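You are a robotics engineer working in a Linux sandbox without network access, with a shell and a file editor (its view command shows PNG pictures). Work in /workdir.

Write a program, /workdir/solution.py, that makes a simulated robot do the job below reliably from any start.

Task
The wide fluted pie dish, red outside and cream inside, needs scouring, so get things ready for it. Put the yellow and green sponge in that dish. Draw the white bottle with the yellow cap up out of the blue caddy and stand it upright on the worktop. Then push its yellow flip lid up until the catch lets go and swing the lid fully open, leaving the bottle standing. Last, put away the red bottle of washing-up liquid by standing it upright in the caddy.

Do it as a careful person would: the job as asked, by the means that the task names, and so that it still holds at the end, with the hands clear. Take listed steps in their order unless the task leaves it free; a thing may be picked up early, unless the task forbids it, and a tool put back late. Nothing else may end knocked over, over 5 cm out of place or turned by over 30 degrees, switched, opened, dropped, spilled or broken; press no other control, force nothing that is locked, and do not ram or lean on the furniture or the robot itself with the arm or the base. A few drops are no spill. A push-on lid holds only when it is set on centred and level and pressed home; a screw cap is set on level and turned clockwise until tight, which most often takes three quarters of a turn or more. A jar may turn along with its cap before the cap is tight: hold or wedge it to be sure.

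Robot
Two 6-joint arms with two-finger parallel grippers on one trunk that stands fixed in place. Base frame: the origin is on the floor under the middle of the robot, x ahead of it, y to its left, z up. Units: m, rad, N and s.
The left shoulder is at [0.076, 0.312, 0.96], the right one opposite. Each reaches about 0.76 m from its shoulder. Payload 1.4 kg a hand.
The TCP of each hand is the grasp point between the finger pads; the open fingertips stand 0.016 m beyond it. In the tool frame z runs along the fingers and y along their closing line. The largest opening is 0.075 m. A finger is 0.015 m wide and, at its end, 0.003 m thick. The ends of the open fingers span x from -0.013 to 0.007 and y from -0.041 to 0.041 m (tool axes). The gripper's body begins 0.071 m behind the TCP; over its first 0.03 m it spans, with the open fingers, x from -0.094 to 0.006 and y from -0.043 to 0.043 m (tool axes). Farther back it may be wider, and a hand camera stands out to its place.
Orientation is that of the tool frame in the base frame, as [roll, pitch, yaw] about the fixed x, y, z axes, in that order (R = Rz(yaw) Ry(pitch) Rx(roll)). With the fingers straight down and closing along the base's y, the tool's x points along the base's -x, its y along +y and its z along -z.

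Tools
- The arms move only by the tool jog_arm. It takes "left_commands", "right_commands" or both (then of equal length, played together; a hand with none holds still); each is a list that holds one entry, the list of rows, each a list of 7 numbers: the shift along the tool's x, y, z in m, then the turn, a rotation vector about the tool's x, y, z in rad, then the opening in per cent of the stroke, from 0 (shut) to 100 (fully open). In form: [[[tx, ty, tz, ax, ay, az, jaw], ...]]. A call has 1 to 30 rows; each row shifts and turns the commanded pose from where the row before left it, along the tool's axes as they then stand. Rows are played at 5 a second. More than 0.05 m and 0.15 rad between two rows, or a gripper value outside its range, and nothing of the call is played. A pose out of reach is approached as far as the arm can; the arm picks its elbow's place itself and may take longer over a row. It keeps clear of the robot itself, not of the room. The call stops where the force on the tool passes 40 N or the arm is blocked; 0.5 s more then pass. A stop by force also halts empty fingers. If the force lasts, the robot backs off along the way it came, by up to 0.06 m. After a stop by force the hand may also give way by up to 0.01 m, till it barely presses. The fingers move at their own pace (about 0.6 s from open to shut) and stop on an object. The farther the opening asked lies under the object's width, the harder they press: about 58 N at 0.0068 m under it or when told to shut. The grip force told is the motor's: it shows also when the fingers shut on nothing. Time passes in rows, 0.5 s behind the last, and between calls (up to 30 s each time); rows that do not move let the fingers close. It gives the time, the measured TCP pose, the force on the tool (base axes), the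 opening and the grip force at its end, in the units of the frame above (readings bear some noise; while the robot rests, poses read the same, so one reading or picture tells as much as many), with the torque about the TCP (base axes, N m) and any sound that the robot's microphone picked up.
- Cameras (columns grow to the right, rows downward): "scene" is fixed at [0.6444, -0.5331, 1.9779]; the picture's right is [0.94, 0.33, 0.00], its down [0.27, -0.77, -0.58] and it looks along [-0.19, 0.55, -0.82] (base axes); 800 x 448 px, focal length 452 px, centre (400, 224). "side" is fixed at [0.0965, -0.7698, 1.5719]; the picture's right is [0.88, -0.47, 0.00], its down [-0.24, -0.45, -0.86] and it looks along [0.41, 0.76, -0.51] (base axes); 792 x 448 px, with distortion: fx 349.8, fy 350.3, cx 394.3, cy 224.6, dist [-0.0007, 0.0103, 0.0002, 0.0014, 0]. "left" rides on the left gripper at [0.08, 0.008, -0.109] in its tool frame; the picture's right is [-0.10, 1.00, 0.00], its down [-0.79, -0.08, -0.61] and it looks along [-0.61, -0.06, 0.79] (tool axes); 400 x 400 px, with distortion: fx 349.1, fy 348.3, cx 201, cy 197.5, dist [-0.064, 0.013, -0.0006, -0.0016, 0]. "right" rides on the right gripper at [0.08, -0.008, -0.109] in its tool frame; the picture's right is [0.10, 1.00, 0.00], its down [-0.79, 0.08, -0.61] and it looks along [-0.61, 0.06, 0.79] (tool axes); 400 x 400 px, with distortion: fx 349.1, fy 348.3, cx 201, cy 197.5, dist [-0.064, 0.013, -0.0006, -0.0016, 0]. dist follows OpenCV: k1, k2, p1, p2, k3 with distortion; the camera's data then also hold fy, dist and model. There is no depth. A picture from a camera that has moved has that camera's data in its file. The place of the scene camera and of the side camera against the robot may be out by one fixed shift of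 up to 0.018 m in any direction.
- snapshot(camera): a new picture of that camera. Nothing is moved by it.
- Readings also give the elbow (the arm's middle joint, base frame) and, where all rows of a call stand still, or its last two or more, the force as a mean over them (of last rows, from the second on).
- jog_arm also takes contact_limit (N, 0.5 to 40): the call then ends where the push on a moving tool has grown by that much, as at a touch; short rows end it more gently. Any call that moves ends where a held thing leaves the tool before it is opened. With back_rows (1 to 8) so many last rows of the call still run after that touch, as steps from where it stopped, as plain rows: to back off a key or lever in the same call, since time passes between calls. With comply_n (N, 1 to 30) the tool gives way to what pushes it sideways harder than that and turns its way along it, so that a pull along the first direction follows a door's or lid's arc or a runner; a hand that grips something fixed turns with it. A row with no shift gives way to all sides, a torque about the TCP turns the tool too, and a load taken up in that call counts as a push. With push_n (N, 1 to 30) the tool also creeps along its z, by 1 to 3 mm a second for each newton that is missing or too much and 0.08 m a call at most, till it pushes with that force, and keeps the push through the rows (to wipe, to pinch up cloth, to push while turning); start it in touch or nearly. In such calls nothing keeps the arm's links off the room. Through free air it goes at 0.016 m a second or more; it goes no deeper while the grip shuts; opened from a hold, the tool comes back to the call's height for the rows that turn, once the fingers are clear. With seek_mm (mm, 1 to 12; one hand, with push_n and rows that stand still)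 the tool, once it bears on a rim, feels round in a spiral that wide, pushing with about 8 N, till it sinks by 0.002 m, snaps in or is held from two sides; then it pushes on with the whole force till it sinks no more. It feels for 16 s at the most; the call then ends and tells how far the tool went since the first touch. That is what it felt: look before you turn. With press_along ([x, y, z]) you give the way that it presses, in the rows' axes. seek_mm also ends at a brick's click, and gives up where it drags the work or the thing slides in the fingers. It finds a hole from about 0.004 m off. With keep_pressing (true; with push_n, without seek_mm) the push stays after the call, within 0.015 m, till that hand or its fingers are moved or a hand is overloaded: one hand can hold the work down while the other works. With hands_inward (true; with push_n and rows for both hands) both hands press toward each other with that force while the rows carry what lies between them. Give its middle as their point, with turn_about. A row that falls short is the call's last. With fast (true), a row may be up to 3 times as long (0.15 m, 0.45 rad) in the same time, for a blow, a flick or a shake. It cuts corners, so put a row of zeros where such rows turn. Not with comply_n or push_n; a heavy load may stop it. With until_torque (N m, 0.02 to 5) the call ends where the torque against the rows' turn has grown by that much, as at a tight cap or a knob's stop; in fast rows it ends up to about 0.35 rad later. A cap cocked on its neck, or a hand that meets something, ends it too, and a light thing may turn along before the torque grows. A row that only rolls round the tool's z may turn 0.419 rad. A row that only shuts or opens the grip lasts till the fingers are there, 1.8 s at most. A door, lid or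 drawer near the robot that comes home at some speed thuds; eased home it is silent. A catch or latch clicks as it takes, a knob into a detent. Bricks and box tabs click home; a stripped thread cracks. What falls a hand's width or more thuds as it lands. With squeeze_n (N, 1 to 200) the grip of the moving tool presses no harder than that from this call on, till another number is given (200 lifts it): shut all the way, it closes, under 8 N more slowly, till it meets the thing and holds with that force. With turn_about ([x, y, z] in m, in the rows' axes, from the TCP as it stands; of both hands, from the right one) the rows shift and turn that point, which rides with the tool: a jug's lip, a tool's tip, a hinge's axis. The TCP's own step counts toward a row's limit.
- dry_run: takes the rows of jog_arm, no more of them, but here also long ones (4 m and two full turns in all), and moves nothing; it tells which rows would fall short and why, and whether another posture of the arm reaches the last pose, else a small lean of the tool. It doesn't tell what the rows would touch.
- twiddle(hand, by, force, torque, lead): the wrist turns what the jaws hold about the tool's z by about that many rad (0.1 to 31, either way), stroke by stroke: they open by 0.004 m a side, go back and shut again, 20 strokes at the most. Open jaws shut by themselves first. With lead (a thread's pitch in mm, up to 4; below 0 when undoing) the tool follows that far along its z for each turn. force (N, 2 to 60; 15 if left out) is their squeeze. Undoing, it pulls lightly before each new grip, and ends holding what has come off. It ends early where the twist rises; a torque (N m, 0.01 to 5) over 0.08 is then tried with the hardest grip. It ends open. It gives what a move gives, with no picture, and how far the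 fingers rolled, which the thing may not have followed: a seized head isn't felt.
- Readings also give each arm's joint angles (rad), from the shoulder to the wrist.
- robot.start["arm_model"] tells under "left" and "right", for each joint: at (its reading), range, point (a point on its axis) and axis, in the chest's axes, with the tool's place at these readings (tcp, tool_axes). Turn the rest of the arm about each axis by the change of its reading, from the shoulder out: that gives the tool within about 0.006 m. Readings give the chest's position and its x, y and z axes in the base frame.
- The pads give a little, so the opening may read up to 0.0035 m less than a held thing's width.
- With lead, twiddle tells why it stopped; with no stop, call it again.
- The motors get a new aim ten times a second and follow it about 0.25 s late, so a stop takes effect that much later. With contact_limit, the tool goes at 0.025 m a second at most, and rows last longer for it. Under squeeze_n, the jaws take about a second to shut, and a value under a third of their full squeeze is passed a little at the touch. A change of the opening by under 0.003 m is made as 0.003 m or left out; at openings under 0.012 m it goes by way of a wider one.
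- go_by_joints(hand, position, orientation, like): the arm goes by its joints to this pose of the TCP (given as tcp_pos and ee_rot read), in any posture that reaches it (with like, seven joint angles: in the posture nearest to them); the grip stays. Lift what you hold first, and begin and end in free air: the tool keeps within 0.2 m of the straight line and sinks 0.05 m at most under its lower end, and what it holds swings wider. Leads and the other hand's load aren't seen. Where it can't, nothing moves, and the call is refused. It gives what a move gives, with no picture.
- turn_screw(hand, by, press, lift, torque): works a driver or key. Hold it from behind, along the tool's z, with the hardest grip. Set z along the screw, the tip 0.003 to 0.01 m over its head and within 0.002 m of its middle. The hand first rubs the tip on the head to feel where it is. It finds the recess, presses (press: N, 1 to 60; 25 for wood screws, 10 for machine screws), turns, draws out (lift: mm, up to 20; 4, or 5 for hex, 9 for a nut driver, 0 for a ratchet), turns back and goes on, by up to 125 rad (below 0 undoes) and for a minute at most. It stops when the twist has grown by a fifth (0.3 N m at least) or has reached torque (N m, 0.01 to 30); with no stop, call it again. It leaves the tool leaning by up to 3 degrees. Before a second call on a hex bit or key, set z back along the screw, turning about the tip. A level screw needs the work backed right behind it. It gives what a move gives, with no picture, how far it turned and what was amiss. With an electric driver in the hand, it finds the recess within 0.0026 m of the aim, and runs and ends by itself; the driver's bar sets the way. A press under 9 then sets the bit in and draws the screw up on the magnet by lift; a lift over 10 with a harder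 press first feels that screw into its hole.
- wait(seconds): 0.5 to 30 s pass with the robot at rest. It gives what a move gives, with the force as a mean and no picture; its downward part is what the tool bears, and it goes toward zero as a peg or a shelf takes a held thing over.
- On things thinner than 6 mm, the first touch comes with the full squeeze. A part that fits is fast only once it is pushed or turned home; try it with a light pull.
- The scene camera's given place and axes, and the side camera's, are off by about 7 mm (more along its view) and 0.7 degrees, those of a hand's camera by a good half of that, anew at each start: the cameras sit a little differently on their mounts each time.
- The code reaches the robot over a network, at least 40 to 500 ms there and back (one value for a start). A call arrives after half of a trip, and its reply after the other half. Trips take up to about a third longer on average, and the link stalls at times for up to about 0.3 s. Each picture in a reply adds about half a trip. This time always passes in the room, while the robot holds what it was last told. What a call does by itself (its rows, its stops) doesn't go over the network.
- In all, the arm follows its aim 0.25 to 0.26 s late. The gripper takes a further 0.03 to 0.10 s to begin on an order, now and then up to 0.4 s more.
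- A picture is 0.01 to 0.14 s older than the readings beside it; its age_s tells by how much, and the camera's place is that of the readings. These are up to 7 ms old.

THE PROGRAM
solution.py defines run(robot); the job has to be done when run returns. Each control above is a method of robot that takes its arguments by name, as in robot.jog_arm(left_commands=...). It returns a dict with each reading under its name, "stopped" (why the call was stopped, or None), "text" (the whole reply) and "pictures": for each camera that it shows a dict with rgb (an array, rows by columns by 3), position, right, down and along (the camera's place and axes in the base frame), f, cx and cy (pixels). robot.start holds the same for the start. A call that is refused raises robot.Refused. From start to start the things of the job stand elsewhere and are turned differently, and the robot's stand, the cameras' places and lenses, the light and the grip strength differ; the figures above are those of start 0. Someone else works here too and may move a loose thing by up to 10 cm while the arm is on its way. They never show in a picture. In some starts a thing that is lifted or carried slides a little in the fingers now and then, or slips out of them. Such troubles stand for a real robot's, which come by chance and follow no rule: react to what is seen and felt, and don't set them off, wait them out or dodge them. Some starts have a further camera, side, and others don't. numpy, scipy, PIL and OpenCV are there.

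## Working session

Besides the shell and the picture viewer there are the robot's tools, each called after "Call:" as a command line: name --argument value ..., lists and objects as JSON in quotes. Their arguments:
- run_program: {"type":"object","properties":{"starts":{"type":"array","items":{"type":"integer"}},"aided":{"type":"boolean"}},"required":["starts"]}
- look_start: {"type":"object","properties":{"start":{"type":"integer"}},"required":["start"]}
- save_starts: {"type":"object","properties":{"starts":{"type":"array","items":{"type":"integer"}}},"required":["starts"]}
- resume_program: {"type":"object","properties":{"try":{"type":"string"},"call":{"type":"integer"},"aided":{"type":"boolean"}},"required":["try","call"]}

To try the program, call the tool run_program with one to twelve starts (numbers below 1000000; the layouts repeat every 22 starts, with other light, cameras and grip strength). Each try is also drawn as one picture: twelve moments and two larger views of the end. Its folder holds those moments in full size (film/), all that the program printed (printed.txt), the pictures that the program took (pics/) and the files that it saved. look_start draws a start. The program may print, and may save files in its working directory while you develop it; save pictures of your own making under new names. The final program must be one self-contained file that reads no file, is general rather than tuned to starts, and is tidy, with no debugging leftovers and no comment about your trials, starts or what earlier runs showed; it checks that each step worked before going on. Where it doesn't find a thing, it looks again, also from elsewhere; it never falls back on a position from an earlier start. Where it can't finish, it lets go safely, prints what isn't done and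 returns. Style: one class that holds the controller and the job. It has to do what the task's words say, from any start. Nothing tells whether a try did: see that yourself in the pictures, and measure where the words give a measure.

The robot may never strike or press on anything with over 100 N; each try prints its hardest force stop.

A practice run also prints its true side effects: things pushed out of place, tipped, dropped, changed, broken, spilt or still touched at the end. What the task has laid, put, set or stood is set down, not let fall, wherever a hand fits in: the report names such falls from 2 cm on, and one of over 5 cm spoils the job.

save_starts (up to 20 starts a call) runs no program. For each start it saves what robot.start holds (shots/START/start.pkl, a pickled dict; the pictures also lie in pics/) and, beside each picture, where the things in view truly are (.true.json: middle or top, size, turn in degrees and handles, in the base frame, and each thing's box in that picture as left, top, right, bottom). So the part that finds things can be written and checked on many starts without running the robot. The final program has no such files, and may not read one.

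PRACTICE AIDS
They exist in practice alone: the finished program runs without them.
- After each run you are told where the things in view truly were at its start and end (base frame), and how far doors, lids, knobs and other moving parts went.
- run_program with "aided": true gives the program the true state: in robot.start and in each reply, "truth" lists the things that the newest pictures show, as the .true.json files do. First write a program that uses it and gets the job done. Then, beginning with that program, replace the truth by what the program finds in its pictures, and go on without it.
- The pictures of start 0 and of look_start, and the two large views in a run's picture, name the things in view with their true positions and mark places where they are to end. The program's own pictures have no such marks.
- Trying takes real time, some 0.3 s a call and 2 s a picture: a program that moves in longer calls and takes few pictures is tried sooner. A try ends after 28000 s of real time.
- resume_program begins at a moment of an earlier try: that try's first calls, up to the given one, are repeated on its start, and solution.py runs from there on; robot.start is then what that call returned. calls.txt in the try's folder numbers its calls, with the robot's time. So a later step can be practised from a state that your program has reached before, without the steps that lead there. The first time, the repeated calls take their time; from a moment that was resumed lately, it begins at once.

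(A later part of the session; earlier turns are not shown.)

```bash
cd /workdir && cat src/c_vision.py
```

```text
# ---------------------------------------------------------------- pictures

def make_view(picture):
    """A picture with its camera; axes holds the camera's right, down and along as rows."""
    rgb = cv2.GaussianBlur(np.asarray(picture['rgb'], np.float32), (0, 0), 0.7)
    pixels = rgb[::4, ::4].reshape(-1, 3) + 1
    grey = pixels[(pixels.min(1) > 0.65 * pixels.max(1)) & (pixels.max(1) < 245)]
    rgb /= np.median(np.vstack([grey / grey.mean(1, keepdims=True), np.ones((100, 3))]), 0)
    return SimpleNamespace(
        rgb=rgb, clear=np.ones(rgb.shape[:2], np.float32), colours={}, glint=1,
        position=np.array(picture['position'], float),
        axes=Rotation.from_matrix([picture['right'], picture['down'], picture['along']]).as_matrix(),
        focal=np.array([picture['f'], picture.get('fy', picture['f'])]), centre=np.array([picture['cx'], picture['cy']]),
        dist=np.array(picture.get('dist', np.zeros(5)), float))


def project(view, points):
    local = (points - view.position) @ view.axes.T
    xy = np.clip(local[..., :2] / np.maximum(local[..., 2:], 0.005), -2.5, 2.5)
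    x, y = xy[..., 0], xy[..., 1]
    r2 = x * x + y * y
    k1, k2, p1, p2, k3 = view.dist
    gain = 1 + r2 * (k1 + r2 * (k2 + r2 * k3))
    bent = np.stack([x * gain + 2 * p1 * x * y + p2 * (r2 + 2 * x * x),
                     y * gain + 2 * p2 * x * y + p1 * (r2 + 2 * y * y)], -1)
    return bent * view.focal + view.centre


def hide(view, points):
    """Mark the part of the picture behind a convex body as telling nothing."""
    cv2.fillConvexPoly(view.clear, cv2.convexHull(np.round(project(view, points)).astype(np.int32)), 0)


def sample(image, pixels):
    """Image values at fractional pixels; zero outside the picture."""
    flat = pixels.reshape(-1, 2).astype(np.float32)
    count = len(flat)
    flat = np.pad(flat, ((0, 1024 - count % 1024), (0, 0)))
    values = cv2.remap(image, flat.reshape(-1, 1024, 2), None, cv2.INTER_LINEAR, borderValue=0)
    return values.ravel()[:count].reshape(pixels.shape[:-1])


def colour(view, name):
    """How strongly each pixel shows the colour, and whether it counts as that colour."""
    if name not in view.colours:
        r, g, b = np.moveaxis(view.rgb, 2, 0)
        if name == 'sponge':
            (yellow, is_yellow), (green, is_green) = colour(view, 'yellow'), colour(view, 'green')
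            strength, member = np.maximum(yellow, 2 * green), is_yellow + is_green > 0
        elif name == 'blue':
            strength = b - r
            member = (strength > 0.33 * b + 6) & (b - g > 0.17 * b + 2)
        elif name == 'red':
            strength = r - np.maximum(g, b)
            member = strength > 0.45 * r + 8
        elif name == 'yellow':
            strength = np.minimum(r, g) - b
            member = (strength > 0.26 * r + 8) & (g > 0.66 * r)
        elif name == 'green':
            strength = g - (r + b) / 2
            member = (g - r > 0.1 * g + 3) & (g - b > 0.12 * g + 3)
        elif name == 'pale':
            strength = view.rgb.min(2)
            member = (strength > 100) & (strength > 0.6 * view.rgb.max(2))
        else:
            strength = -60 * np.log(g + 10)
            member = g < 0.8 * cv2.dilate(g, np.ones((15, 15), np.uint8))
        images = strength, member.astype(np.float32)
        if name in ('yellow', 'red', 'blue'):
            kernel = cv2.getStructuringElement(cv2.MORPH_ELLIPSE, (view.glint, view.glint))
            images = [cv2.morphologyEx(image, cv2.MORPH_CLOSE, kernel) for image in images]
        view.colours[name] = images
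    return view.colours[name]


def outline(view, shape, state, count=90):
    """Points on a shape's silhouette (in its own frame), their outward normals in the picture and their colours."""
    pose = frame_of(state)
    pixels = [project(view, carried(pose, points)) for _, points in shape]
    hulls = [cv2.convexHull(p.astype(np.float32), returnPoints=False)[:, 0] for p in pixels]
    sides = [np.roll(p[hull], -1, 0) - p[hull] for p, hull in zip(pixels, hulls)]
    lengths = [np.linalg.norm(side, axis=1) + 1e-9 for side in sides]
    normals = [np.c_[side[:, 1], -side[:, 0]] / length[:, None] for side, length in zip(sides, lengths)]
    spacing = np.clip(np.linalg.norm([length.sum() for length in lengths]) / count, 1.5, 400 / count)
    found = []
    for i, (name, points) in enumerate(shape):
        ends = np.cumsum(lengths[i])
        along = np.arange(0, ends[-1], spacing)
        side = np.searchsorted(ends, along, 'right')
        part = (1 - (ends[side] - along) / lengths[i][side])[:, None]
        spots = points[hulls[i][side]] * (1 - part) + points[np.roll(hulls[i], -1)[side]] * part
        beyond = project(view, carried(pose, spots)) + 1.5 * normals[i][side]
        keep = np.ones(len(spots), bool)
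        for j, (other, _) in enumerate(shape):
            if j != i:
                gap = ((beyond[:, None] - pixels[j][hulls[j]]) * normals[j]).sum(2).max(1)
                keep &= gap > (0 if other == name or j > i else -3)
        found.append((spots[keep], normals[i][side][keep], np.full(keep.sum(), name, object)))
    return [np.concatenate(column) for column in zip(*found)]


def shares(names, pale):
    """How much each point of an outline counts: each colour alike, but pale less, as walls and shade mimic its edges."""
    weights = np.array([(pale if name == 'pale' else 1) / max((names == name).sum(), 10) for name in names])
    return weights / weights.sum()


def search(view, shape, states, shifts, band):
    """Among the states, each moved by each shift, the one that best has the shape's colours just inside its
    silhouette and not just outside. Gives its score and that state."""
    blur = 0.5 * band * view.focal[0] / np.linalg.norm(placed(states[len(states) // 2], shape[0][1]).mean(0) - view.position)
    images = {name: cv2.GaussianBlur(colour(view, name)[1] * view.clear, (0, 0), np.clip(blur, 0.5, 10))
              for name, _ in shape}
    best = 0.0, states[0]
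    for state in states:
        spots, normals, names = outline(view, shape, state, 44)
        points, outward = placed(state, spots), band * normals @ view.axes[:2]
        score = np.zeros(len(shifts))
        for name in set(names):
            mine = names == name
            inside = sample(images[name], project(view, (points - outward)[mine] + shifts[:, None]))
            outside = sample(images[name], project(view, (points + outward)[mine] + shifts[:, None]))
            score += (inside - outside) @ shares(names, 0.25)[mine]
        if score.max() > best[0]:
            best = score.max(), state + np.r_[shifts[score.argmax()], 0, 0, 0]
    return best


def edges(view, name, pixels, normals, reach):
    """How far along each normal the colour ends; NaN where it does not within reach."""
    strength, member = colour(view, name)
    steps = np.arange(-reach - 3, reach + 3.1, 0.5)
    line = pixels[:, None] + steps[:, None] * normals[:, None]
    values, within, clear = sample(strength, line), sample(member, line), sample(view.clear, line)
    fall = np.maximum(values[:, 4:-8] - values[:, 8:-4], 0)
    wanted = (within[:, :-12] + within[:, 2:-10] > 0.8) & (within[:, 12:] < 0.6)
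    if name == 'pale':
        values = np.array([sample(channel, line) for channel in cv2.split(view.rgb)])
        fall = np.linalg.norm(values[..., 4:-8] - values[..., 8:-4], axis=0)
        wanted = (fall > 8) & (fall >= np.roll(fall, 1, 1)) & (fall >= np.roll(fall, -1, 1))
    steps = steps[6:-6]
    merit = fall * wanted * (clear[:, 12:] > 0.9) * np.exp(-0.5 * (steps / reach) ** 2)
    weight = fall ** 2 * (abs(steps - steps[merit.argmax(1)][:, None]) < 1.6) + 1e-9
    return np.where(merit.max(1) > 2, (weight * steps).sum(1) / weight.sum(1), np.nan)


def fit(view, shape, state, prior, spread, reaches=(10, 7, 5, 3, 3, 3)):
    """Pull the shape's silhouette onto its colours' edges. Gives the state, and which share of its first colour's
    edges was found."""
    spread, support = np.maximum(spread, 1e-6), 0.0
    for reach in reaches:
        spots, normals, names = outline(view, shape, state)
        pixels, *moved = project(view, placed(state + 1e-5 * np.eye(7, 6, -1), spots))
        misses = np.full(len(spots), np.nan)
        for name in set(names):
            mine = names == name
            misses[mine] = edges(view, name, pixels[mine], normals[mine], reach)
        seen = sample(view.clear, pixels) > 0.9
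        good = seen & np.isfinite(misses)
        rows, misses = ((np.array(moved) - pixels) * normals).sum(2).T[good] / 1e-5, misses[good]
        main = names == shape[0][0]
        support = (abs(misses[main[good]]) < 2).sum() / max((seen & main).sum(), min(0.4 * main.sum(), 20), 1)
        share, change = 0.25 * good.sum() * shares(names[good], 0.8), np.zeros(6)
        for scale in (0.7 * reach, 0.45 * reach, 0.3 * reach):
            weight = share / (1 + ((misses - rows @ change) / scale) ** 2) ** 2
            change = np.linalg.solve(rows.T @ (rows * weight[:, None]) + np.diag(spread ** -2),
                                     rows.T @ (weight * misses) + (prior - state) / spread ** 2)
        state = state + change
    return state, support


def contrast(view, shape, state):
    """How well the picture's edges, of whatever colour, run along the shape's silhouette."""
    spots, normals, _ = outline(view, shape, state)
    pixels = project(view, placed(state, spots))
    steps = [sample(channel, pixels + 2 * normals) - sample(channel, pixels - 2 * normals) for channel in cv2.split(view.rgb)]
    return np.average(np.sqrt(np.linalg.norm(steps, axis=0)), weights=sample(view.clear, pixels) + 1e-6)


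def find(view, thing, known=None, heights=(0.0,)):
    """State of a thing that stands near a known state, or anywhere on the worktop; None if the picture doesn't show it."""
    if known is None:
        steps = np.arange(-0.08, 0.08, 0.008)
        states = mesh(np.arange(EDGE + 0.06, 0.9, 0.16), np.arange(-0.64, 0.6, 0.16), [TOP], (thing.yaws - 90) * DEG, [0], [0])
    else:
        steps = np.arange(-0.12, 0.121, 0.006)
        states = known + np.outer(thing.yaws * DEG, np.eye(6)[3])
    score, state = search(view, thing.shape, states, mesh(steps, steps, heights), thing.band)
    spread = [0.02, 0.02, np.ptp(heights) / 4, 0.3 if len(thing.yaws) > 1 else 0, 0, 0]
    state, support = fit(view, thing.shape, state, state, spread, (4, 3, 3))
    return state if score > 0.25 and support > 0.35 else None


def locate(view, shape, height, guess, yaws, reach):
    """State of a thing that a hand's camera sees from close by, within reach of a guess; and how well it fits.

    The hand's readings are some degrees off, so the thing seems to lean: here, about its point at the given height."""
    shape = [(name, points - height * UP) for name, points in shape]
    guess = guess + np.r_[height * UP, 0, 0, 0]
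    ray = unit(guess[:3] - view.position)
    across = unit(np.cross(ray, view.axes[0]))
    steps = np.arange(-reach, reach + 1e-6, 0.004)
    shifts = mesh(steps, steps, np.linspace(-reach, reach, 5)) @ np.array([across, np.cross(ray, across), ray])
    _, state = search(view, shape, guess + np.outer(yaws * DEG, np.eye(6)[3]), shifts, 0.005)
    prior, spread = np.r_[guess[:3], state[3:]], [reach / 2] * 3 + [0.3 if len(yaws) > 1 else 0.1, 0.06, 0.06]
    state, _ = fit(view, shape, state, prior, spread)
    leans = np.outer(np.arange(-9, 9.1, 0.5) * DEG, np.r_[0, 0, 0, 0, unit(ray[:2])])
    state = max(np.r_[state[:4], 0, 0] + leans, key=lambda state: contrast(view, shape, state))
    state, support = fit(view, shape, state, prior, spread, (4, 3, 3))
    return np.r_[state[:3] - height * UP, guess[3] + wrap(state[3] - guess[3], np.pi), state[4:]], support
```

```bash
cd /workdir && cat src/d_arm.py src/e_room.py src/f_grips.py
```

```text
# ---------------------------------------------------------------- the arms

BASE = {'left': np.array([0.06, 0.3, 0.96]), 'right': np.array([0.06, -0.3, 0.96])}
OTHER = {'left': 'right', 'right': 'left'}
SHOULDER, UPPER, FORE, WRIST = 0.02, 0.264, np.hypot(0.245, 0.06), 0.074
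CRANK = np.arctan2(0.06, 0.245)
WRIST_TO_TCP = np.array([0.044, 0.0, 0.166])
LOWEST = np.array([-2.0, -1.536, CRANK + 0.1, -1.536, -1.536, -2.06])
HIGHEST = np.array([2.0, 2.06, 3.05, 1.536, 1.536, 2.06])
STIFFNESS = np.array([80.0, 80.0, 80.0, 10.0, 10.0, 10.0])        # N m / rad
FRICTION = np.array([0.008, 0.014, 0.012, 0.007, 0.008, 0.006])   # rad that a moving joint trails its aim
STROKE = 0.075

# Corners of one open finger's tip, of that whole finger and of the palm, in the tool frame.
FINGERTIP = np.array([[0.0058, 0.0463, -0.014], [0.0055, 0.0428, 0.002], [0.005, 0.0402, 0.016],
                      [0.0042, 0.0378, 0.016], [-0.0065, 0.0376, 0.016], [-0.02, 0.0376, 0.001]])
FINGER = np.vstack([FINGERTIP, [[0.007, 0.066, -0.056], [0.007, 0.0376, -0.056], [-0.065, 0.0376, -0.04],
                                [-0.065, 0.06, -0.056]]])
PALM = mesh([-0.1, 0.007], [-0.07, 0.07], [-0.056, -0.06])
NAIL = (-0.0015, 0.0, 0.016)        # the end of the shut fingers
MIRROR = np.array([1, -1, 1])


def pointing(heading, pitch, roll=0.0):
    """Tool axes with the fingers along a heading and pitched down; at zero roll they close level, camera below."""
    heading, pitch, roll = np.broadcast_arrays(heading, pitch, roll)
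    angles = np.stack([heading, pitch + np.pi / 2, roll], -1)
    return Rotation.from_euler('ZYZ', angles.reshape(-1, 3)).as_matrix().reshape(heading.shape + (3, 3))


def reaching(point, axes, spot):
    """The pose with these axes that puts a spot of the tool on a point."""
    return frame(point - axes @ np.asarray(spot, float), axes)


def backed(pose, way):
    """The pose drawn back along the fingers."""
    return shifted(pose, -way * pose[..., :3, 2])


def resting(hand, heading=0.0, pitch=30 * DEG):
    """A pose in front of the worktop, facing it."""
    return frame(BASE[hand] + 0.22 * level(heading) + 0.22 * UP, pointing(heading, pitch))


def forward(hand, joints):
    """The tool's pose, and a point on each joint's axis with its direction."""
    swing, lift, elbow, bend, side, roll = np.moveaxis(joints[..., None], -2, 0)
    out = level(swing[..., 0])
    across = np.cross(UP, out)
    shoulder = BASE[hand] + SHOULDER * out
    middle = shoulder + UPPER * (np.sin(lift) * out + np.cos(lift) * UP)
    slope = lift + elbow - CRANK
    cuff = middle + FORE * (np.sin(slope) * out + np.cos(slope) * UP)
    ahead = np.sin(lift + elbow + bend) * out + np.cos(lift + elbow + bend) * UP
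    wrist = cuff + WRIST * ahead
    under = np.cross(across, ahead)
    z = np.cos(side) * ahead + np.sin(side) * across
    x = np.cos(roll) * under + np.sin(roll) * np.cross(z, under)
    axes = np.stack([x, np.cross(z, x), z], -1)
    return (frame(wrist + axes @ WRIST_TO_TCP, axes),
            np.stack([BASE[hand] + 0 * out, shoulder, middle, cuff, wrist, wrist], -2),
            np.stack([UP + 0 * out, across, across, across, -under, z], -2))


def inverse(hand, pose):
    """Joint angles for a pose. Out of reach, the elbow comes out beyond its range, the more the farther."""
    x, z = pose[..., :3, 0], pose[..., :3, 2]
    wrist = pose[..., :3, 3] - pose[..., :3, :3] @ WRIST_TO_TCP - BASE[hand]
    swing = np.arctan2(wrist[..., 1], wrist[..., 0])
    out = level(swing)
    side = np.arcsin(np.clip((z * np.cross(UP, out)).sum(-1), -1, 1))
    pitch = np.arctan2(-z[..., 2], (z * out).sum(-1))
    under = -np.sin(pitch)[..., None] * out - np.cos(pitch)[..., None] * UP
    roll = np.arctan2((x * np.cross(z, under)).sum(-1), (x * under).sum(-1))
    far = (wrist * out).sum(-1) - SHOULDER - WRIST * np.cos(pitch)
    high = wrist[..., 2] + WRIST * np.sin(pitch)
    span = np.hypot(far, high)
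    lift = np.arctan2(far, high) - np.arccos(np.clip((span ** 2 + UPPER ** 2 - FORE ** 2) / (2 * span * UPPER), -1, 1))
    elbow = CRANK + np.arccos(np.clip((span ** 2 - UPPER ** 2 - FORE ** 2) / (2 * UPPER * FORE), -1, 1))
    bend = pitch + np.pi / 2 - lift - elbow
    return np.stack([swing, lift, elbow - 5 * np.maximum(span - UPPER - FORE, 0), bend, side, roll], -1)


def slack(joints):
    """How far the joints are from the nearest end of their ranges."""
    return np.minimum(joints - LOWEST, HIGHEST - joints).min(-1)


def yielding(hand, joints, force, spot=(0.0, 0.0, 0.0)):
    """How far each soft joint gives under a force that acts at a spot of the tool."""
    pose, points, axes = forward(hand, joints)
    lever = carried(pose, np.array([spot], float)) - points
    return (axes * np.cross(lever, np.asarray(force, float)[..., None, :])).sum(-1) / STIFFNESS


# ---------------------------------------------------------------- room to move

# Balls [x, y, z, radius] in the tool frame; a finger's are given for shut jaws.
FINGER_BALLS = np.array([[-0.001, 0.001, 0.010, 0.006], [-0.007, 0.002, -0.004, 0.011], [-0.005, 0.005, -0.024, 0.012],
                         [-0.03, 0.005, -0.024, 0.012], [-0.008, 0.013, -0.045, 0.015], [-0.05, 0.013, -0.045, 0.015]])
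HAND_BALLS = np.vstack([mesh([-0.012, -0.05, -0.085], [-0.027, 0, 0.027], [-0.078], [0.02]),
                        mesh([-0.044], [0], [-0.11, -0.14, -0.17], [0.036]),
                        mesh([0, 0.025, 0.05], [0], [-0.123], [0.012]), [[0.081, 0, -0.118, 0.022]]])

# A block is a state with [half length, half width, corner radius, height over the worktop, wall or 0 if solid].
FURNITURE = [(np.array([EDGE + 1, 0, 0, 0]), [1, 2, 0.001, 0, 0]), (np.zeros(4), [0.05, 0.05, 0.05, 1, 0])]


def arm_balls(hand, joints, opening):
    """Centres and radii of balls that cover the fingers, then the hand and the forearm."""
    pose, points, _ = forward(hand, joints)
    finger = FINGER_BALLS + [0, opening / 2, 0, 0]
    balls = np.vstack([finger, finger * [*MIRROR, 1], HAND_BALLS])
    part = np.linspace(0, 1, 6)[:, None]
    forearm = points[..., 2:3, :] * (1 - part) + points[..., 3:4, :] * part
    return np.concatenate([carried(pose, balls[:, :3]), forearm], -2), np.r_[balls[:, 3], np.full(len(part), 0.045)]


def room(centres, radii, blocks):
    """Least distance from the balls to the blocks; below zero inside one."""
    xs, ys, zs = np.ascontiguousarray(np.moveaxis(centres - TOP * UP, -1, 0), np.float32)
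    least = np.ones(xs.shape, np.float32)
    for state, (length, width, corner, height, wall) in blocks:
        x, y, yaw = (state[..., i, None].astype(np.float32) for i in (0, 1, 3))
        u = abs((xs - x) * np.cos(yaw) + (ys - y) * np.sin(yaw)) - (length - corner)
        v = abs((ys - y) * np.cos(yaw) - (xs - x) * np.sin(yaw)) - (width - corner)
        beside = corner_distance(u, v) - corner
        least = np.minimum(least, corner_distance(abs(beside) - wall / 2 if wall else beside, zs - height))
    return (least - radii).min(-1)


def corner_distance(u, v):
    """Signed distance from the quadrant in which u and v are both negative."""
    return np.sqrt(np.maximum(u, 0) ** 2 + np.maximum(v, 0) ** 2) + np.minimum(np.maximum(u, v), 0)


def apart(first, second):
    """Least distance between two sets of balls."""
    (a, a_radii), (b, b_radii) = [(centres.astype(np.float32), radii.astype(np.float32)) for centres, radii in (first, second)]
    squares = (a * a).sum(-1)[..., :, None] + (b * b).sum(-1)[..., None, :] - 2 * a @ np.swapaxes(b, -1, -2)
    return (np.sqrt(np.maximum(squares, 0)) - a_radii[:, None] - b_radii).min((-1, -2))


def crowding(margin):
    """Cost of a margin: 1 for none, falling off quickly with room to spare."""
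    return np.exp(-np.maximum(margin, 0) / 0.012) + np.maximum(-margin, 0) / 0.003


# ---------------------------------------------------------------- grips; all of these take stacks of choices as well

def grip_on(name, state, choice):
    """The tool's pose on a thing, for a choice of [heading, pitch, tilt, way off its middle]."""
    (heading, pitch, tilt, off), thing = choice.T, THINGS[name]
    if name == 'sponge':
        heading = heading - wrap(heading - state[..., 3], np.pi)
    point = state[..., :3] + (thing.height + 0.02 * abs(tilt))[..., None] * UP - off[..., None] * level(heading)
    return reaching(point, turn(tilt[..., None] * level(heading)) @ pointing(heading, pitch), thing.spot)


def held_as(name, state, choice):
    """The tool's pose in the frame of the thing it holds; the pads take out the tilt as they shut."""
    return np.linalg.inv(frame_of(state)) @ grip_on(name, state, choice * [1, 1, 0, 1])


def landing(name, site, origin, grip, choice):
    """A held thing's poses over a site and on it, for a choice of [x, y, lean, way short, the hand's heading]."""
    x, y, lean, short, heading = choice.T
    yaw = origin[..., 3]
    foot = origin[..., :3] + x[..., None] * level(yaw) + y[..., None] * level(yaw + np.pi / 2) + SITES[site].floor * UP
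    upright = turn((heading - np.arctan2(-grip[..., 0, 1], grip[..., 1, 1]))[..., None] * UP)
    leaning = frame(foot + 0.045 * np.sin(lean)[..., None] * UP, turn(lean[..., None] * level(heading - np.pi / 2)) @ upright)
    hover = shifted(leaning, SITES[site].lift * UP - short[..., None] * level(heading))
    return hover, leaning if name == 'sponge' else frame(foot, upright)


def holding(state, choice):
    """The left hand's pose on the white bottle's body, for a choice within LID_CHOICES."""
    height, pitch, _ = choice.T
    return frame_of(state) @ reaching(height[..., None] * UP, pointing(0.0, pitch), (0, 0, 0.008))


def lid_dislike(choice):
    """A steep left hand, or a right one with little slant, lets the left hand hide the cap from the right camera."""
    _, pitch, slant = choice.T
    return (pitch / (15 * DEG)) ** 2 + (slant / (14 * DEG) - 1) ** 2


def touching(state, choice, point, pitch=0.0):
    """The right hand's pose, flat on its side, with the end of its shut fingers at a point of the white bottle."""
    return frame_of(state) @ reaching(np.array(point), pointing(np.pi / 2 + choice.T[2], pitch, np.pi / 2), NAIL)
```

```bash
cd /workdir && cat src/z1_motion.py src/z2_look.py
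```

```text
# ---------------------------------------------------------------- the controller and the job

class Job:
    """Things are kept where the scene camera sees them; each arm has an offset from there to its own readings."""

    def __init__(self, robot):
        self.robot = robot
        self.reading = dict(robot.start)
        self.random = np.random.default_rng(0)
        self.things = {}
        self.unsure = set(THINGS)       # things that have to be seen again before their place is relied on
        self.lid = 0.0                  # the flip lid's angle when it was last seen
        self.border = None              # y beyond which other things may stand on the worktop
        self.usual_offset = None
        self.legs = ()                  # the way that the held thing is to go
        self.arms = {}
        for hand in BASE:
            pose = self.pose(hand)
            self.arms[hand] = SimpleNamespace(
                aim=pose, goal=inverse(hand, pose), sense=np.zeros(6), jaw=100.0, force=np.zeros(3), spot=np.zeros(3),
                offset=np.zeros(3), lean=np.zeros(3), mount=np.zeros(6), seen=None, holds=None, grip=None)
            self.forget(hand)

    # ---- readings

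    def pose(self, hand):
        axes = Rotation.from_euler('xyz', self.reading[hand + '_ee_rot']).as_matrix()
        return frame(self.reading[hand + '_tcp_pos'], axes)

    def joints(self, hand):
        return inverse(hand, self.pose(hand))

    def gap(self, hand):
        return self.reading[hand + '_finger_gap']

    def target(self, hand):
        """The pose that the tool was last sent to."""
        return forward(hand, self.arms[hand].goal)[0]

    def miss(self, hand):
        return (self.pose(hand) - self.target(hand))[:3, 3]

    # ---- moving

    def jog(self, hand, rows, **options):
        arm = self.arms[hand]
        rows = [[*map(float, row), arm.jaw] for row in rows]
        self.reading.update(self.robot.jog_arm(**{hand + '_commands': [rows]}, **options))
        if self.reading['stopped']:
            arm.aim, arm.goal, arm.force = self.pose(hand), self.joints(hand), np.zeros(3)
            raise RuntimeError(f"the {hand} arm stopped: {self.reading['stopped']}")

    def play(self, hand, goals, force=None):
        """Lead the joints through the goals, one a row, aiming off for friction and for the force on the tool.

        Without a force the move is through free air, and where it ends teaches the arm's model."""
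        arm, free = self.arms[hand], force is None
        force = -arm.model[12] * UP if free else force
        goals = np.atleast_2d(goals)
        if slack(goals).min() < -0.02:
            raise RuntimeError(f'a pose is out of reach of the {hand} arm')
        forces = np.linspace(force if free else arm.force, force, len(goals) + 1)[1:]
        rows, before = [], self.joints(hand)
        for goal, give in zip(goals, yielding(hand, goals, forces, arm.spot)):
            moves = abs(goal - before) > 0.002
            arm.sense, before = np.where(moves, np.sign(goal - before), arm.sense), np.where(moves, goal, before)
            aim = forward(hand, np.clip(goal - give + arm.sense * arm.model[:6] + arm.model[6:12], LOWEST, HIGHEST))[0]
            way = max(np.linalg.norm((aim - arm.aim)[:3, 3]) / 0.049, np.linalg.norm(turn_between(arm.aim, aim)) / 0.148)
            for pose in straight(arm.aim, aim, int(way) + 1):
                rows.append([*(pose - arm.aim)[:3, 3] @ arm.aim[:3, :3], *turn_between(arm.aim, pose)])
                arm.aim = pose
        arm.goal, arm.force = goals[-1], force
        rows.append(np.zeros(6))
        for first in range(0, len(rows), 30):
            self.jog(hand, rows[first:first + 30])
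        if arm.holds and self.gap(hand) < 0.4 * THINGS[arm.holds].width:
            raise RuntimeError(f'the {arm.holds} has left the {hand} hand')
        if free:
            self.learn(hand)

    def forget(self, hand):
        """Start the arm's model afresh: each joint's friction, each joint's steady offset, and the weight in the hand."""
        arm = self.arms[hand]
        arm.model, arm.doubt = np.r_[FRICTION, np.zeros(7)], np.diag(np.r_[0.6 * FRICTION, 0.3 * FRICTION, 0] ** 2)

    def learn(self, hand):
        """Kalman step on the arm's model, from how far the resting joints stand off their aims."""
        arm, joints = self.arms[hand], self.joints(hand)
        rows = np.c_[np.diag(arm.sense), np.eye(6), -yielding(hand, joints, -UP, arm.spot)]
        arm.doubt += np.diag(np.r_[0.08 * FRICTION, 0.15 * FRICTION, 0] ** 2)
        gain = arm.doubt @ rows.T @ np.linalg.inv(rows @ arm.doubt @ rows.T + np.diag((0.3 * FRICTION) ** 2))
        arm.model += gain @ np.clip(inverse(hand, arm.aim) - joints - rows @ arm.model, -0.05, 0.05)
        arm.doubt -= gain @ rows @ arm.doubt

    def bear(self, hand, weight):
        """Tell the arm's model what the hand is expected to bear from now on."""
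        arm = self.arms[hand]
        arm.doubt[12, :] = arm.doubt[:, 12] = 0
        arm.model[12], arm.doubt[12, 12] = weight, (0.15 * weight) ** 2

    def line(self, hand, pose, step=0.025, force=None):
        """Move the tool straight to a pose, slowing down at the end."""
        start = self.target(hand)
        way = np.linalg.norm((pose - start)[:3, 3]) + 0.2 * np.linalg.norm(turn_between(start, pose))
        poses = straight(start, pose, 4 * (int(way / step) + 1))
        self.play(hand, inverse(hand, poses[[*range(2, len(poses), 4), -1]]), force)

    def swing(self, hand, *postures, step=0.11):
        """Move the joints evenly through these postures."""
        corners = np.array([self.arms[hand].goal, *postures])
        ways = np.r_[0, np.cumsum(abs(np.diff(corners, axis=0)).max(1) + 1e-6)]
        stops = np.linspace(0, ways[-1], int(ways[-1] / step) + 2)[1:]
        self.play(hand, np.transpose([np.interp(stops, ways, angles) for angles in corners.T]))

    def settle(self, hand, within):
        """In free air, aim again until the tool reads where it should be."""
        for _ in range(2):
            if np.linalg.norm(self.miss(hand)) > within:
                self.play(hand, self.arms[hand].goal)
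        if np.linalg.norm(self.miss(hand)) > 4 * within:
            raise RuntimeError(f'something is in the way of the {hand} arm')

    def jaws(self, hand, opening, squeeze=200):
        self.arms[hand].jaw = 100 * opening / STROKE
        self.jog(hand, np.zeros((3, 6)), squeeze_n=squeeze)

    def travel(self, hand, pose):
        """Move to a pose by a way that keeps clear of the things and of the other arm, and keeps a bottle upright."""
        arm, other = self.arms[hand], OTHER[hand]
        start, end = arm.goal, inverse(hand, pose)
        blocks, opening = self.blocks(hand, self.things, arm.holds), self.gap(hand)
        centres, radii = arm_balls(other, self.joints(other), self.gap(other))
        other_arm = centres + arm.offset - self.arms[other].offset, radii

        def corners(detours):
            return np.linspace(start, end, 4) + np.pad(detours.reshape(-1, 2, 6), ((0, 0), (1, 1), (0, 0)))

        def margins(detours, count):
            joints = np.linspace(corners(detours)[:, :-1], corners(detours)[:, 1:], count + 1)[1:]
            found = [self.margin(hand, joints, opening, blocks, arm.model[12]),
                     apart(arm_balls(hand, joints, opening), other_arm)]
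            if arm.holds:
                load = forward(hand, joints)[0] @ np.linalg.inv(arm.grip)
                found.append(self.load_margin(hand, arm.holds, load, blocks + FURNITURE))
                if arm.holds != 'sponge':
                    found.append(0.2 * (25 * DEG - np.arccos(np.clip(load[..., 2, 2], -1, 1))))
            return np.min(found, 0)

        def cost(detours):
            length = np.linalg.norm(np.diff(corners(detours), axis=1), axis=2).sum(1)
            return crowding(margins(detours, 8) - 0.02).mean((0, 2)) + 0.1 * length

        detours = np.zeros((1, 12))
        for enough, spread in ((0.04, 0.3), (0.01, 0.6), (0.003, 1.0)):
            if margins(detours, 20).min() < enough:
                found, least = minimise(cost, [(-spread, spread)] * 12, self.random, rounds=16, size=50)
                detours = found[None] if least < cost(detours)[0] else detours
        margin = margins(detours, 20)
        if margin.min() < min(0, margin[0, 0, 0] - 0.003, margin[-1, 0, -1] - 0.003):
            raise RuntimeError(f'there is no clear way for the {hand} arm')
        self.swing(hand, *corners(detours)[0, 1:], step=0.07 if arm.holds else 0.11)

    def park(self, hand):
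        if abs(self.arms[hand].goal - inverse(hand, resting(hand))).max() > 0.01:
            self.travel(hand, resting(hand))

    # ---- looking

    def picture(self, camera):
        return self.robot.snapshot(camera=camera)['pictures'][camera]

    def calibrate(self, hand, picture):
        """Find how the hand's camera sits on its mount from where it shows the open fingertips. Tells if that worked."""
        pose, view = self.pose(hand), make_view(picture)
        view.position, view.axes = (view.position - pose[:3, 3]) @ pose[:3, :3], view.axes @ pose[:3, :3]
        tips, steps = [piece('dark', FINGERTIP), piece('dark', FINGERTIP * MIRROR)], np.arange(-0.009, 0.0091, 0.0015)
        _, state = search(view, tips, np.zeros((1, 6)), mesh(steps, steps, steps) @ view.axes, 0.0015)
        state, support = fit(view, tips, state, np.zeros(6), [0.006] * 3 + [0.008] * 3)
        if support > 0.5:
            self.arms[hand].mount = state
        return support > 0.5

    def hand_view(self, hand):
        view, pose = make_view(self.picture(hand)), self.pose(hand)
        mend = pose @ np.linalg.inv(pose @ frame_of(self.arms[hand].mount))
        view.position, view.axes, view.glint = carried(mend, view.position[None])[0], view.axes @ mend[:3, :3].T, 17
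        for other in BASE:
            finger, shift = FINGER + [0, (self.gap(other) - STROKE) / 2, 0], self.shift(hand) - self.shift(other)
            for part in (finger, finger * MIRROR, PALM):
                points = carried(self.pose(other), part) + shift[:3]
                if other == hand or ((points - view.position) @ view.axes[2]).min() > 0.01:
                    hide(view, points)
        view.clear = cv2.erode(view.clear, np.ones((5, 5), np.uint8))
        return view

    def shift(self, hand):
        """What to add to a state to have it in terms of one arm's readings."""
        return np.r_[self.arms[hand].offset, 0, 0, 0]

    def known(self, hand, name):
        return self.things[name] + self.shift(hand)

    def site_of(self, name):
        """What a thing stands on."""
        x, y, _ = abs(carried(np.linalg.inv(frame_of(self.things['caddy'])), self.things[name][None, :3])[0])
        if x < 0.18 and y < 0.13:
            return 'caddy'
        return 'dish' if distance(self.things[name], self.things['dish']) < 0.12 else 'worktop'

    def survey(self, least=0.0):
        """Find the things with the scene camera. Gives the names of those that have moved by more than least."""
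        view, moved = make_view(self.picture('scene')), set()
        disc = ring(1, 1, 0, count=12) @ view.axes
        for hand, arm in self.arms.items():
            for centre, radius in zip(*arm_balls(hand, self.joints(hand), self.gap(hand))):
                hide(view, centre - arm.offset + (radius + 0.008) * disc)
            if arm.holds:
                self.things[arm.holds][:3] = (self.pose(hand) @ np.linalg.inv(arm.grip))[:3, 3] - arm.offset
        for name, thing in THINGS.items():
            if all(arm.holds != name for arm in self.arms.values()):
                state = find(view, thing, self.things[name]) if name in self.things else None
                if state is None and name in self.unsure:
                    state = find(view, thing)
                if state is not None:
                    self.unsure.discard(name)
                    if name not in self.things or distance(state, self.things[name]) >= least:
                        self.things[name] = state
                        moved.add(name)
            if name in self.things and name not in self.unsure and name.endswith('bottle'):
                for _, points in thing.shape:
                    hide(view, placed(self.things[name], points * [1.15, 1.15, 1.01]))
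        return moved

    def look_for(self, name):
        """Search the worktop for a thing with the hands' cameras."""
        for hand, inward in (('right', 1), ('left', -1)):
            for heading, pitch in mesh(inward * np.array([25, 50, 0]), [55, 35]) * DEG:
                self.travel(hand, resting(hand, heading, pitch))
                state = find(self.hand_view(hand), THINGS[name], heights=np.linspace(-0.04, 0.04, 5))
                if state is not None:
                    self.things[name] = np.r_[(state[:3] - self.arms[hand].offset)[:2], TOP, state[3:]]
                    self.unsure.discard(name)
                    self.park(hand)
                    return
            self.park(hand)
        raise RuntimeError(f'the {name} is nowhere to be seen')

    def take_stock(self):
        """With the hands out of the way, find where everything is."""
        self.survey()
        for name in sorted(self.unsure):
            self.look_for(name)
        for name in ('sponge', 'white bottle', 'red bottle'):
            self.things[name][2] = TOP + SITES[self.site_of(name)].floor
        if self.border is None:
            self.border = min(state[1] for state in self.things.values()) - 0.14
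        for arm in self.arms.values():
            if arm.seen:
                name, state = arm.seen
                arm.offset, arm.seen = (state - self.things[name])[:3], None
            if self.usual_offset is not None:
                arm.offset = np.clip(arm.offset, self.usual_offset - 0.035, self.usual_offset + 0.035)

    def register(self):
        """Tie the scene camera to the arms by a look at the red bottle from above, where nothing is in the way."""
        cap = self.things['red bottle'][:3] + THINGS['red bottle'].height * UP
        heading = np.arctan2(*(cap - BASE['right'])[[1, 0]])
        self.travel('right', reaching(cap, pointing(heading, 45 * DEG), (-0.02, 0, 0.12)))
        self.sight('right', 'red bottle', 0.08)
        self.park('right')
        self.take_stock()
        self.arms['left'].offset = self.usual_offset = self.arms['right'].offset * [1, 1, 0]

    def sight(self, hand, name, reach, height=None):
        """Look at a thing with a hand's camera and set that arm's offset by it. Gives by how much that changed."""
        arm, thing, guess = self.arms[hand], THINGS[name], self.known(hand, name)
        shape = white_bottle(self.lid) if name == 'white bottle' else thing.shape
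        yaws = thing.yaws if name == 'sponge' and reach > 0.03 else np.array([0])
        state, support = locate(self.hand_view(hand), shape, thing.height, guess, yaws, reach)
        lean = np.r_[state[4:], 0]
        state[:3] += np.cross(lean, UP) * ((height or thing.height) - thing.height)
        if support < 0.3 or np.linalg.norm((state - guess)[:3]) > 1.5 * reach + 0.01:
            self.unsure.add(name)
            arm.seen = None
            raise RuntimeError(f'the {hand} camera does not show the {name} where it should be')
        arm.offset, arm.lean, arm.seen = arm.offset + (state - guess)[:3], lean, (name, state)
        self.things[name][3] = state[3]
        return np.linalg.norm((state - guess)[:3])

    def see_lid(self):
        """Measure how far the flip lid is open, with the right camera."""
        view, guess = self.hand_view('right'), self.known('right', 'white bottle')
        steps = np.arange(-0.008, 0.0081, 0.002)
        shifts = mesh(steps, steps, steps)
        angles = np.arange(0, 151, 10) * DEG
        self.lid = angles[np.argmax([search(view, white_bottle(a)[:2], guess[None], shifts, 0.002)[0] for a in angles])]
```

```bash
cd /workdir && cat src/z3_plan.py src/z4_steps.py
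```

```text
    # ---- planning; a world maps the things' names to their states, or to stacks of states that they may come to have

    def blocks(self, hand, world, without=None):
        """What an arm has to keep clear of on the worktop."""
        found = [(state, block) for name, state in world.items() if name != without for block in THINGS[name].blocks]
        if self.border is not None:
            found.append((np.array([EDGE + 1, self.border - 1, 0, 0, 0, 0]), [0.97, 1, 0.001, 0.09, 0]))
        if self.lid and without != 'white bottle':
            lid = frame_of(world['white bottle']) @ frame(1.7 * HINGE, np.eye(3))
            found.append((state_of(lid), [0.02, 0.02, 0.02, 0.24, 0]))
        return [(state + self.shift(hand), block) for state, block in found]

    def margin(self, hand, joints, opening, blocks, weight=0.0, first=0):
        """How clear the arm is of the blocks, of its joints' ends and, from its first ball on, of the furniture."""
        centres, radii = arm_balls(hand, joints, opening)
        centres = centres - self.arms[hand].offset * UP
        aims = joints - yielding(hand, joints, -weight * UP) if weight else joints
        return np.min([room(centres, radii, blocks), 0.15 * slack(aims),
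                       room(centres[..., first:, :], radii[first:], FURNITURE)], 0)

    def load_margin(self, hand, name, poses, blocks):
        return room(carried(poses, THINGS[name].hull) - self.arms[hand].offset * UP, 0.0, blocks)

    def handling_margins(self, hand, name, blocks, pose, laden):
        """Margins of the open hand on its way to or from a pose on a thing, and of poses in which it carries that."""
        thing, empty = THINGS[name], np.stack([backed(pose, way) for way in (0, 0.045, 0.1)])
        return [*self.margin(hand, inverse(hand, empty), STROKE, blocks, 0, 2 * len(FINGER_BALLS)),
                *self.margin(hand, inverse(hand, laden), thing.width, blocks, thing.weight, 2 * len(FINGER_BALLS))]

    def lid_margins(self, world, choice):
        left, right = (world['white bottle'] + self.shift(hand) for hand in ('left', 'right'))
        holds = inverse('left', np.stack([backed(holding(left, choice), way) for way in (0, 0.06, 0.125)]))
        touches = [([0, -0.085, 0.21], 0.0), ([0, -0.02, 0.26], 0.0), lid_arc(0.0), lid_arc(165 * DEG)]
        flips = inverse('right', np.stack([touching(right, choice, *touch) for touch in touches]))
        centres, radii = arm_balls('left', holds[0], STROKE)
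        return [*self.margin('left', holds, STROKE, self.blocks('left', world, 'white bottle')),
                *self.margin('right', flips, 0.0, self.blocks('right', world, 'white bottle')),
                *apart(arm_balls('right', flips, 0.0), (centres + (right - left)[..., None, :3], radii))]

    def origin(self, hand, world, site):
        return world.get(site, np.array([0, 0, TOP, 0, 0, 0])) + self.shift(hand)

    def rate_legs(self, legs, choices):
        """Margins and dislike of choices for carrying things leg by leg; a leg is (thing, hand, site)."""
        world, sites, margins, dislike = dict(self.things), {}, [], 0
        for (name, hand, site), choice in zip(legs, np.split(choices, len(legs), 1)):
            state, blocks, grip = world[name] + self.shift(hand), self.blocks(hand, world, name), self.arms[hand].grip
            if sites or self.arms[hand].holds != name:
                pose, lift = grip_on(name, state, choice[:, :4]), SITES[sites.get(name, self.site_of(name))].lift
                laden = np.stack([shifted(pose, part * lift * UP) for part in (0.5, 1)])
                margins += self.handling_margins(hand, name, blocks, pose, laden)
                grip = held_as(name, state, choice[:, :4])
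            hover, end = landing(name, site, self.origin(hand, world, site), grip, choice[:, 4:])
            descent = np.linspace(hover, end, 4)
            margins += self.handling_margins(hand, name, blocks, end @ grip, descent @ grip)
            margins += [*self.load_margin(hand, name, descent, blocks)]
            world[name], sites[name] = state_of(end) - self.shift(hand), site
            if site == 'worktop':
                margins.append(self.load_margin(hand, name, end, [(at, [*block[:4], 0]) for at, block in blocks]) - 0.02)
                if name == 'white bottle':
                    margins += self.lid_margins(world, np.tile(np.mean(LID_CHOICES, 1), (len(choice), 1)))
            _, _, tilt, off, x, y, lean, short, _ = choice.T
            dislike = dislike + (tilt / 0.35) ** 2 + (off / 0.05) ** 2 + (lean / 0.7) ** 2 + short
            if site == 'dish':
                dislike = dislike + (x * x + y * y) / 0.06 ** 2
        return margins, dislike

    def choose(self, rate, bounds):
        """The choice with the most room and the least dislike, with its cost and its least margin."""
        def cost(choices):
            margins, dislike = rate(choices)
            return crowding(np.array(margins)).sum(0) + dislike

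        choice, least = minimise(cost, bounds, self.random, rounds=2 * len(bounds) + 4)
        return SimpleNamespace(choice=choice, cost=least, margin=np.min(rate(choice[None])[0]))

    def plan(self, *legs):
        bounds = [bound for name, _, site in legs for bound in [HEADINGS, *THINGS[name].grips, *SITES[site].bounds, HEADINGS]]
        plan = self.choose(lambda choices: self.rate_legs(legs, choices), bounds)
        plan.legs = legs
        return plan

    def best_plan(self, name, site, aside=()):
        """Plan to bring a thing to a site: straight, or else after setting it or another thing down elsewhere."""
        plans = [self.plan((name, hand, site)) for hand in BASE]
        if max(plan.margin for plan in plans) < 0.012:
            plans += [self.plan((first, hand, 'worktop'), (name, then, site))
                      for first in (name, *aside) for hand in BASE for then in BASE]
        plan = min(plans, key=lambda plan: plan.cost + 0.7 * len(plan.legs))
        if plan.margin < 0:
            raise RuntimeError(f'there is no room to move the {name}')
        return plan

    # ---- handling

    def close_in(self, hand, name, pose_on, near=0.045, height=None):
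        """Bring the open hand to a pose on a thing, which pose_on gives from its state, looking again on the way."""
        arm = self.arms[hand]

        def wanted():
            pose = pose_on(self.known(hand, name))
            ahead = unit(np.cross(pose[:3, 1], UP))
            return frame(pose[:3, 3], turn(ahead * (arm.lean @ ahead)) @ pose[:3, :3])

        arm.lean = np.zeros(3)
        self.travel(hand, backed(wanted(), near + 0.05))
        if self.sight(hand, name, 0.06, height) > 0.03:
            raise RuntimeError(f'the {name} is not where it was expected')
        for _ in range(3):
            self.line(hand, backed(wanted(), near))
            if self.sight(hand, name, 0.025, height) < 0.008:
                break
        self.line(hand, wanted(), 0.012, np.zeros(3))
        if np.linalg.norm(self.miss(hand)[:2]) > 0.012:
            raise RuntimeError(f'the {hand} hand does not get to the {name}')
        arm.seen = None

    def shut_on(self, hand, name, width):
        self.unsure.add(name)
        self.jaws(hand, 0, THINGS[name].squeeze)
        if abs(self.gap(hand) - width) > 0.3 * width:
            raise RuntimeError(f'the {hand} hand has missed the {name}')

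    def pick_up(self, plan):
        name, hand, _ = plan.legs[0]
        arm, thing, choice = self.arms[hand], THINGS[name], plan.choice[:4]
        if name == 'sponge':
            choice[0] -= wrap(choice[0] - self.things[name][3], np.pi)
        self.close_in(hand, name, lambda state: grip_on(name, state, choice))
        self.shut_on(hand, name, thing.width)
        start, state = self.target(hand), self.known(hand, name)
        arm.holds, arm.grip = name, held_as(name, state, choice) @ np.linalg.inv(grip_on(name, state, choice)) @ start
        arm.spot = carried(np.linalg.inv(arm.grip), thing.middle * UP[None])[0]
        self.line(hand, shifted(start, 0.025 * UP), 0.005, -thing.weight * UP)
        self.bear(hand, thing.weight)
        self.learn(hand)
        self.line(hand, shifted(start, SITES[self.site_of(name)].lift * UP), 0.015)

    def set_down(self, legs):
        """Carry what is held to the first leg's site and stand it there."""
        name, hand, site = legs[0]
        arm = self.arms[hand]
        self.survey(0.02)
        for _ in range(3):
            plan = self.plan(*legs)
            if plan.margin < -0.003:
                raise RuntimeError(f'there is no room to set the {name} down')
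            hover, end = landing(name, site, self.origin(hand, self.things, site), arm.grip, plan.choice[4:9])
            self.travel(hand, hover @ arm.grip)
            if not self.survey(0.02):
                break
        self.settle(hand, 0.004)
        for pose in straight(hover, end, 6)[[1, 4]]:
            self.line(hand, pose @ arm.grip, 0.012, arm.force)
            if self.miss(hand)[2] > 0.025:
                self.line(hand, hover @ arm.grip, 0.015, arm.force)
                raise RuntimeError(f'the {name} has met something on its way down')
        self.line(hand, shifted(end @ arm.grip, -0.015 * UP), 0.006, 0.6 * arm.force)
        self.line(hand, shifted(self.target(hand), self.miss(hand) * UP), 0.006, np.zeros(3))
        self.things[name] = state_of(end) - self.shift(hand)
        self.let_go(hand)

    def let_go(self, hand):
        """Open the hand, draw it back and park it."""
        arm = self.arms[hand]
        arm.holds = arm.grip = None
        self.bear(hand, 0.0)
        self.jaws(hand, STROKE)
        if slack(inverse(hand, backed(self.target(hand), 0.09))) > 0 and self.target(hand)[0, 3] > EDGE - 0.04:
            self.line(hand, backed(self.target(hand), 0.09), 0.015)
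        self.park(hand)

    def bring(self, name, site, aside=()):
        """Take a thing one leg further on its way to a site."""
        if not any(arm.holds for arm in self.arms.values()):
            plan = self.best_plan(name, site, aside)
            self.legs = plan.legs
            self.pick_up(plan)
        self.set_down(self.legs)

    # ---- the flip lid

    def open_lid(self):
        """Hold the white bottle with the left hand, and pop its lid and swing it open with the right fingertips."""
        name = 'white bottle'
        plan = self.choose(lambda choices: (self.lid_margins(self.things, choices), lid_dislike(choices)), LID_CHOICES)
        if plan.margin < 0.003:
            return self.bring(name, 'worktop', ['red bottle'])

        def touch(*point_and_pitch):
            return touching(self.known('right', name), plan.choice, *point_and_pitch)

        self.close_in('left', name, lambda state: holding(state, plan.choice), 0.075, plan.choice[0])
        self.shut_on('left', name, 0.046)
        self.jaws('right', 0)
        self.arms['right'].spot = np.array(NAIL)
        self.travel('right', touch([0, -0.085, 0.21]))
        self.sight('right', name, 0.05)
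        for _ in range(6):
            self.line('right', touch([0, -0.05, 0.21]))
            self.see_lid()
            if self.lid > 135 * DEG:
                break
            self.things[name][3] = np.arctan2(-self.pose('left')[0, 1], self.pose('left')[1, 1])
            if self.lid < 15 * DEG:
                self.pop_lid(touch)
            else:
                self.swing_lid(touch)
        self.line('right', touch([0, -0.085, 0.22]))
        self.arms['right'].seen = None
        self.park('right')
        self.jaws('right', STROKE)
        self.let_go('left')

    def pop_lid(self, touch):
        """Set the fingertips against the collar under the tab and push up, harder and harder, until they come free."""
        for _ in range(3):
            self.line('right', touch([0, -0.033, 0.199]), 0.012)
            self.settle('right', 0.002)
            if self.sight('right', 'white bottle', 0.012) < 0.004:
                break
        ahead = self.target('right')[:3, 2]
        self.line('right', touch([0, -0.019, 0.199]), 0.005, -1.5 * ahead)
        goals = [inverse('right', touch([0, -0.018, 0.204]))] * 3
        for push in (2, 4, 5.5, 7, 8.5, 10, 12):
            self.play('right', goals, -push * UP - (1.5 + 0.2 * push) * ahead)
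            if self.miss('right')[2] > 0.015:
                break
        self.arms['right'].goal = self.joints('right')
        self.line('right', shifted(self.pose('right'), -0.035 * ahead), force=np.zeros(3))

    def swing_lid(self, touch):
        """Reach under the raised lid and follow its arc to a little past its stop."""
        self.sight('right', 'white bottle', 0.012)
        point, pitch = lid_arc(max(self.lid - 25 * DEG, 8 * DEG))
        self.line('right', touch(point - [0, 0.012, 0], pitch), 0.01)
        angles = np.linspace(max(self.lid - 25 * DEG, 8 * DEG), 165 * DEG, 18)
        self.play('right', [inverse('right', touch(*lid_arc(angle))) for angle in angles], np.zeros(3))
        self.line('right', touch([0, 0.01, 0.255], 25 * DEG), 0.012)
        self.line('right', touch([0, -0.04, 0.24]))

    # ---- the job

    def get_ready(self):
        calibrated = {hand: self.calibrate(hand, self.robot.start['pictures'][hand]) for hand in BASE}
        for hand in BASE:
            self.line(hand, frame([EDGE - 0.09, self.pose(hand)[1, 3], 1.0], pointing(0.0, 80 * DEG)))
            if not calibrated[hand]:
                self.swing(hand, inverse(hand, resting(hand)), inverse(hand, shifted(resting(hand, pitch=-10 * DEG), [0.04, 0, 0.12])))
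                self.calibrate(hand, self.picture(hand))
            self.swing(hand, inverse(hand, resting(hand)))

    def recover(self):
        """After a mishap, keep what is still held; clear the other hands out of the way."""
        for hand in ('right', 'left'):
            arm = self.arms[hand]
            if arm.holds and self.gap(hand) > 0.4 * THINGS[arm.holds].width:
                self.line(hand, shifted(self.target(hand), 0.02 * UP))
            else:
                self.forget(hand)
                self.let_go(hand)

    def steps_left(self):
        """The steps that are not known to be done, each with its action."""
        known = not self.unsure - {arm.holds for arm in self.arms.values()} and len(self.things) == len(THINGS)
        sites = {name: self.site_of(name) for name in THINGS if name not in self.unsure} if known else {}
        steps = [('put the sponge in the dish', lambda: self.bring('sponge', 'dish', ['red bottle']),
                  sites.get('sponge') == 'dish' and distance(self.things['sponge'], self.things['dish']) < 0.065),
                 ('stand the white bottle on the worktop', lambda: self.bring('white bottle', 'worktop', ['red bottle']),
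                  sites.get('white bottle') == 'worktop'),
                 ('open the flip lid', self.open_lid, self.lid > 135 * DEG),
                 ('stand the red bottle in the caddy', lambda: self.bring('red bottle', 'caddy'),
                  sites.get('red bottle') == 'caddy')]
        return [(text, action) for text, action, done in steps if not done]

    def run(self):
        self.get_ready()
        mishap = False
        for _ in range(24):
            try:
                if mishap:
                    mishap = False
                    self.recover()
                if not any(arm.holds for arm in self.arms.values()):
                    self.take_stock()
                if self.usual_offset is None:
                    self.register()
                steps = self.steps_left()
                if not steps:
                    print('The job is done.')
                    return
                print('Next:', steps[0][0])
                steps[0][1]()
            except (RuntimeError, self.robot.Refused) as trouble:
                print('Trouble:', trouble)
                mishap = True
        for text, _ in self.steps_left():
            print('Not done:', text)


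def run(robot):
    Job(robot).run()
```

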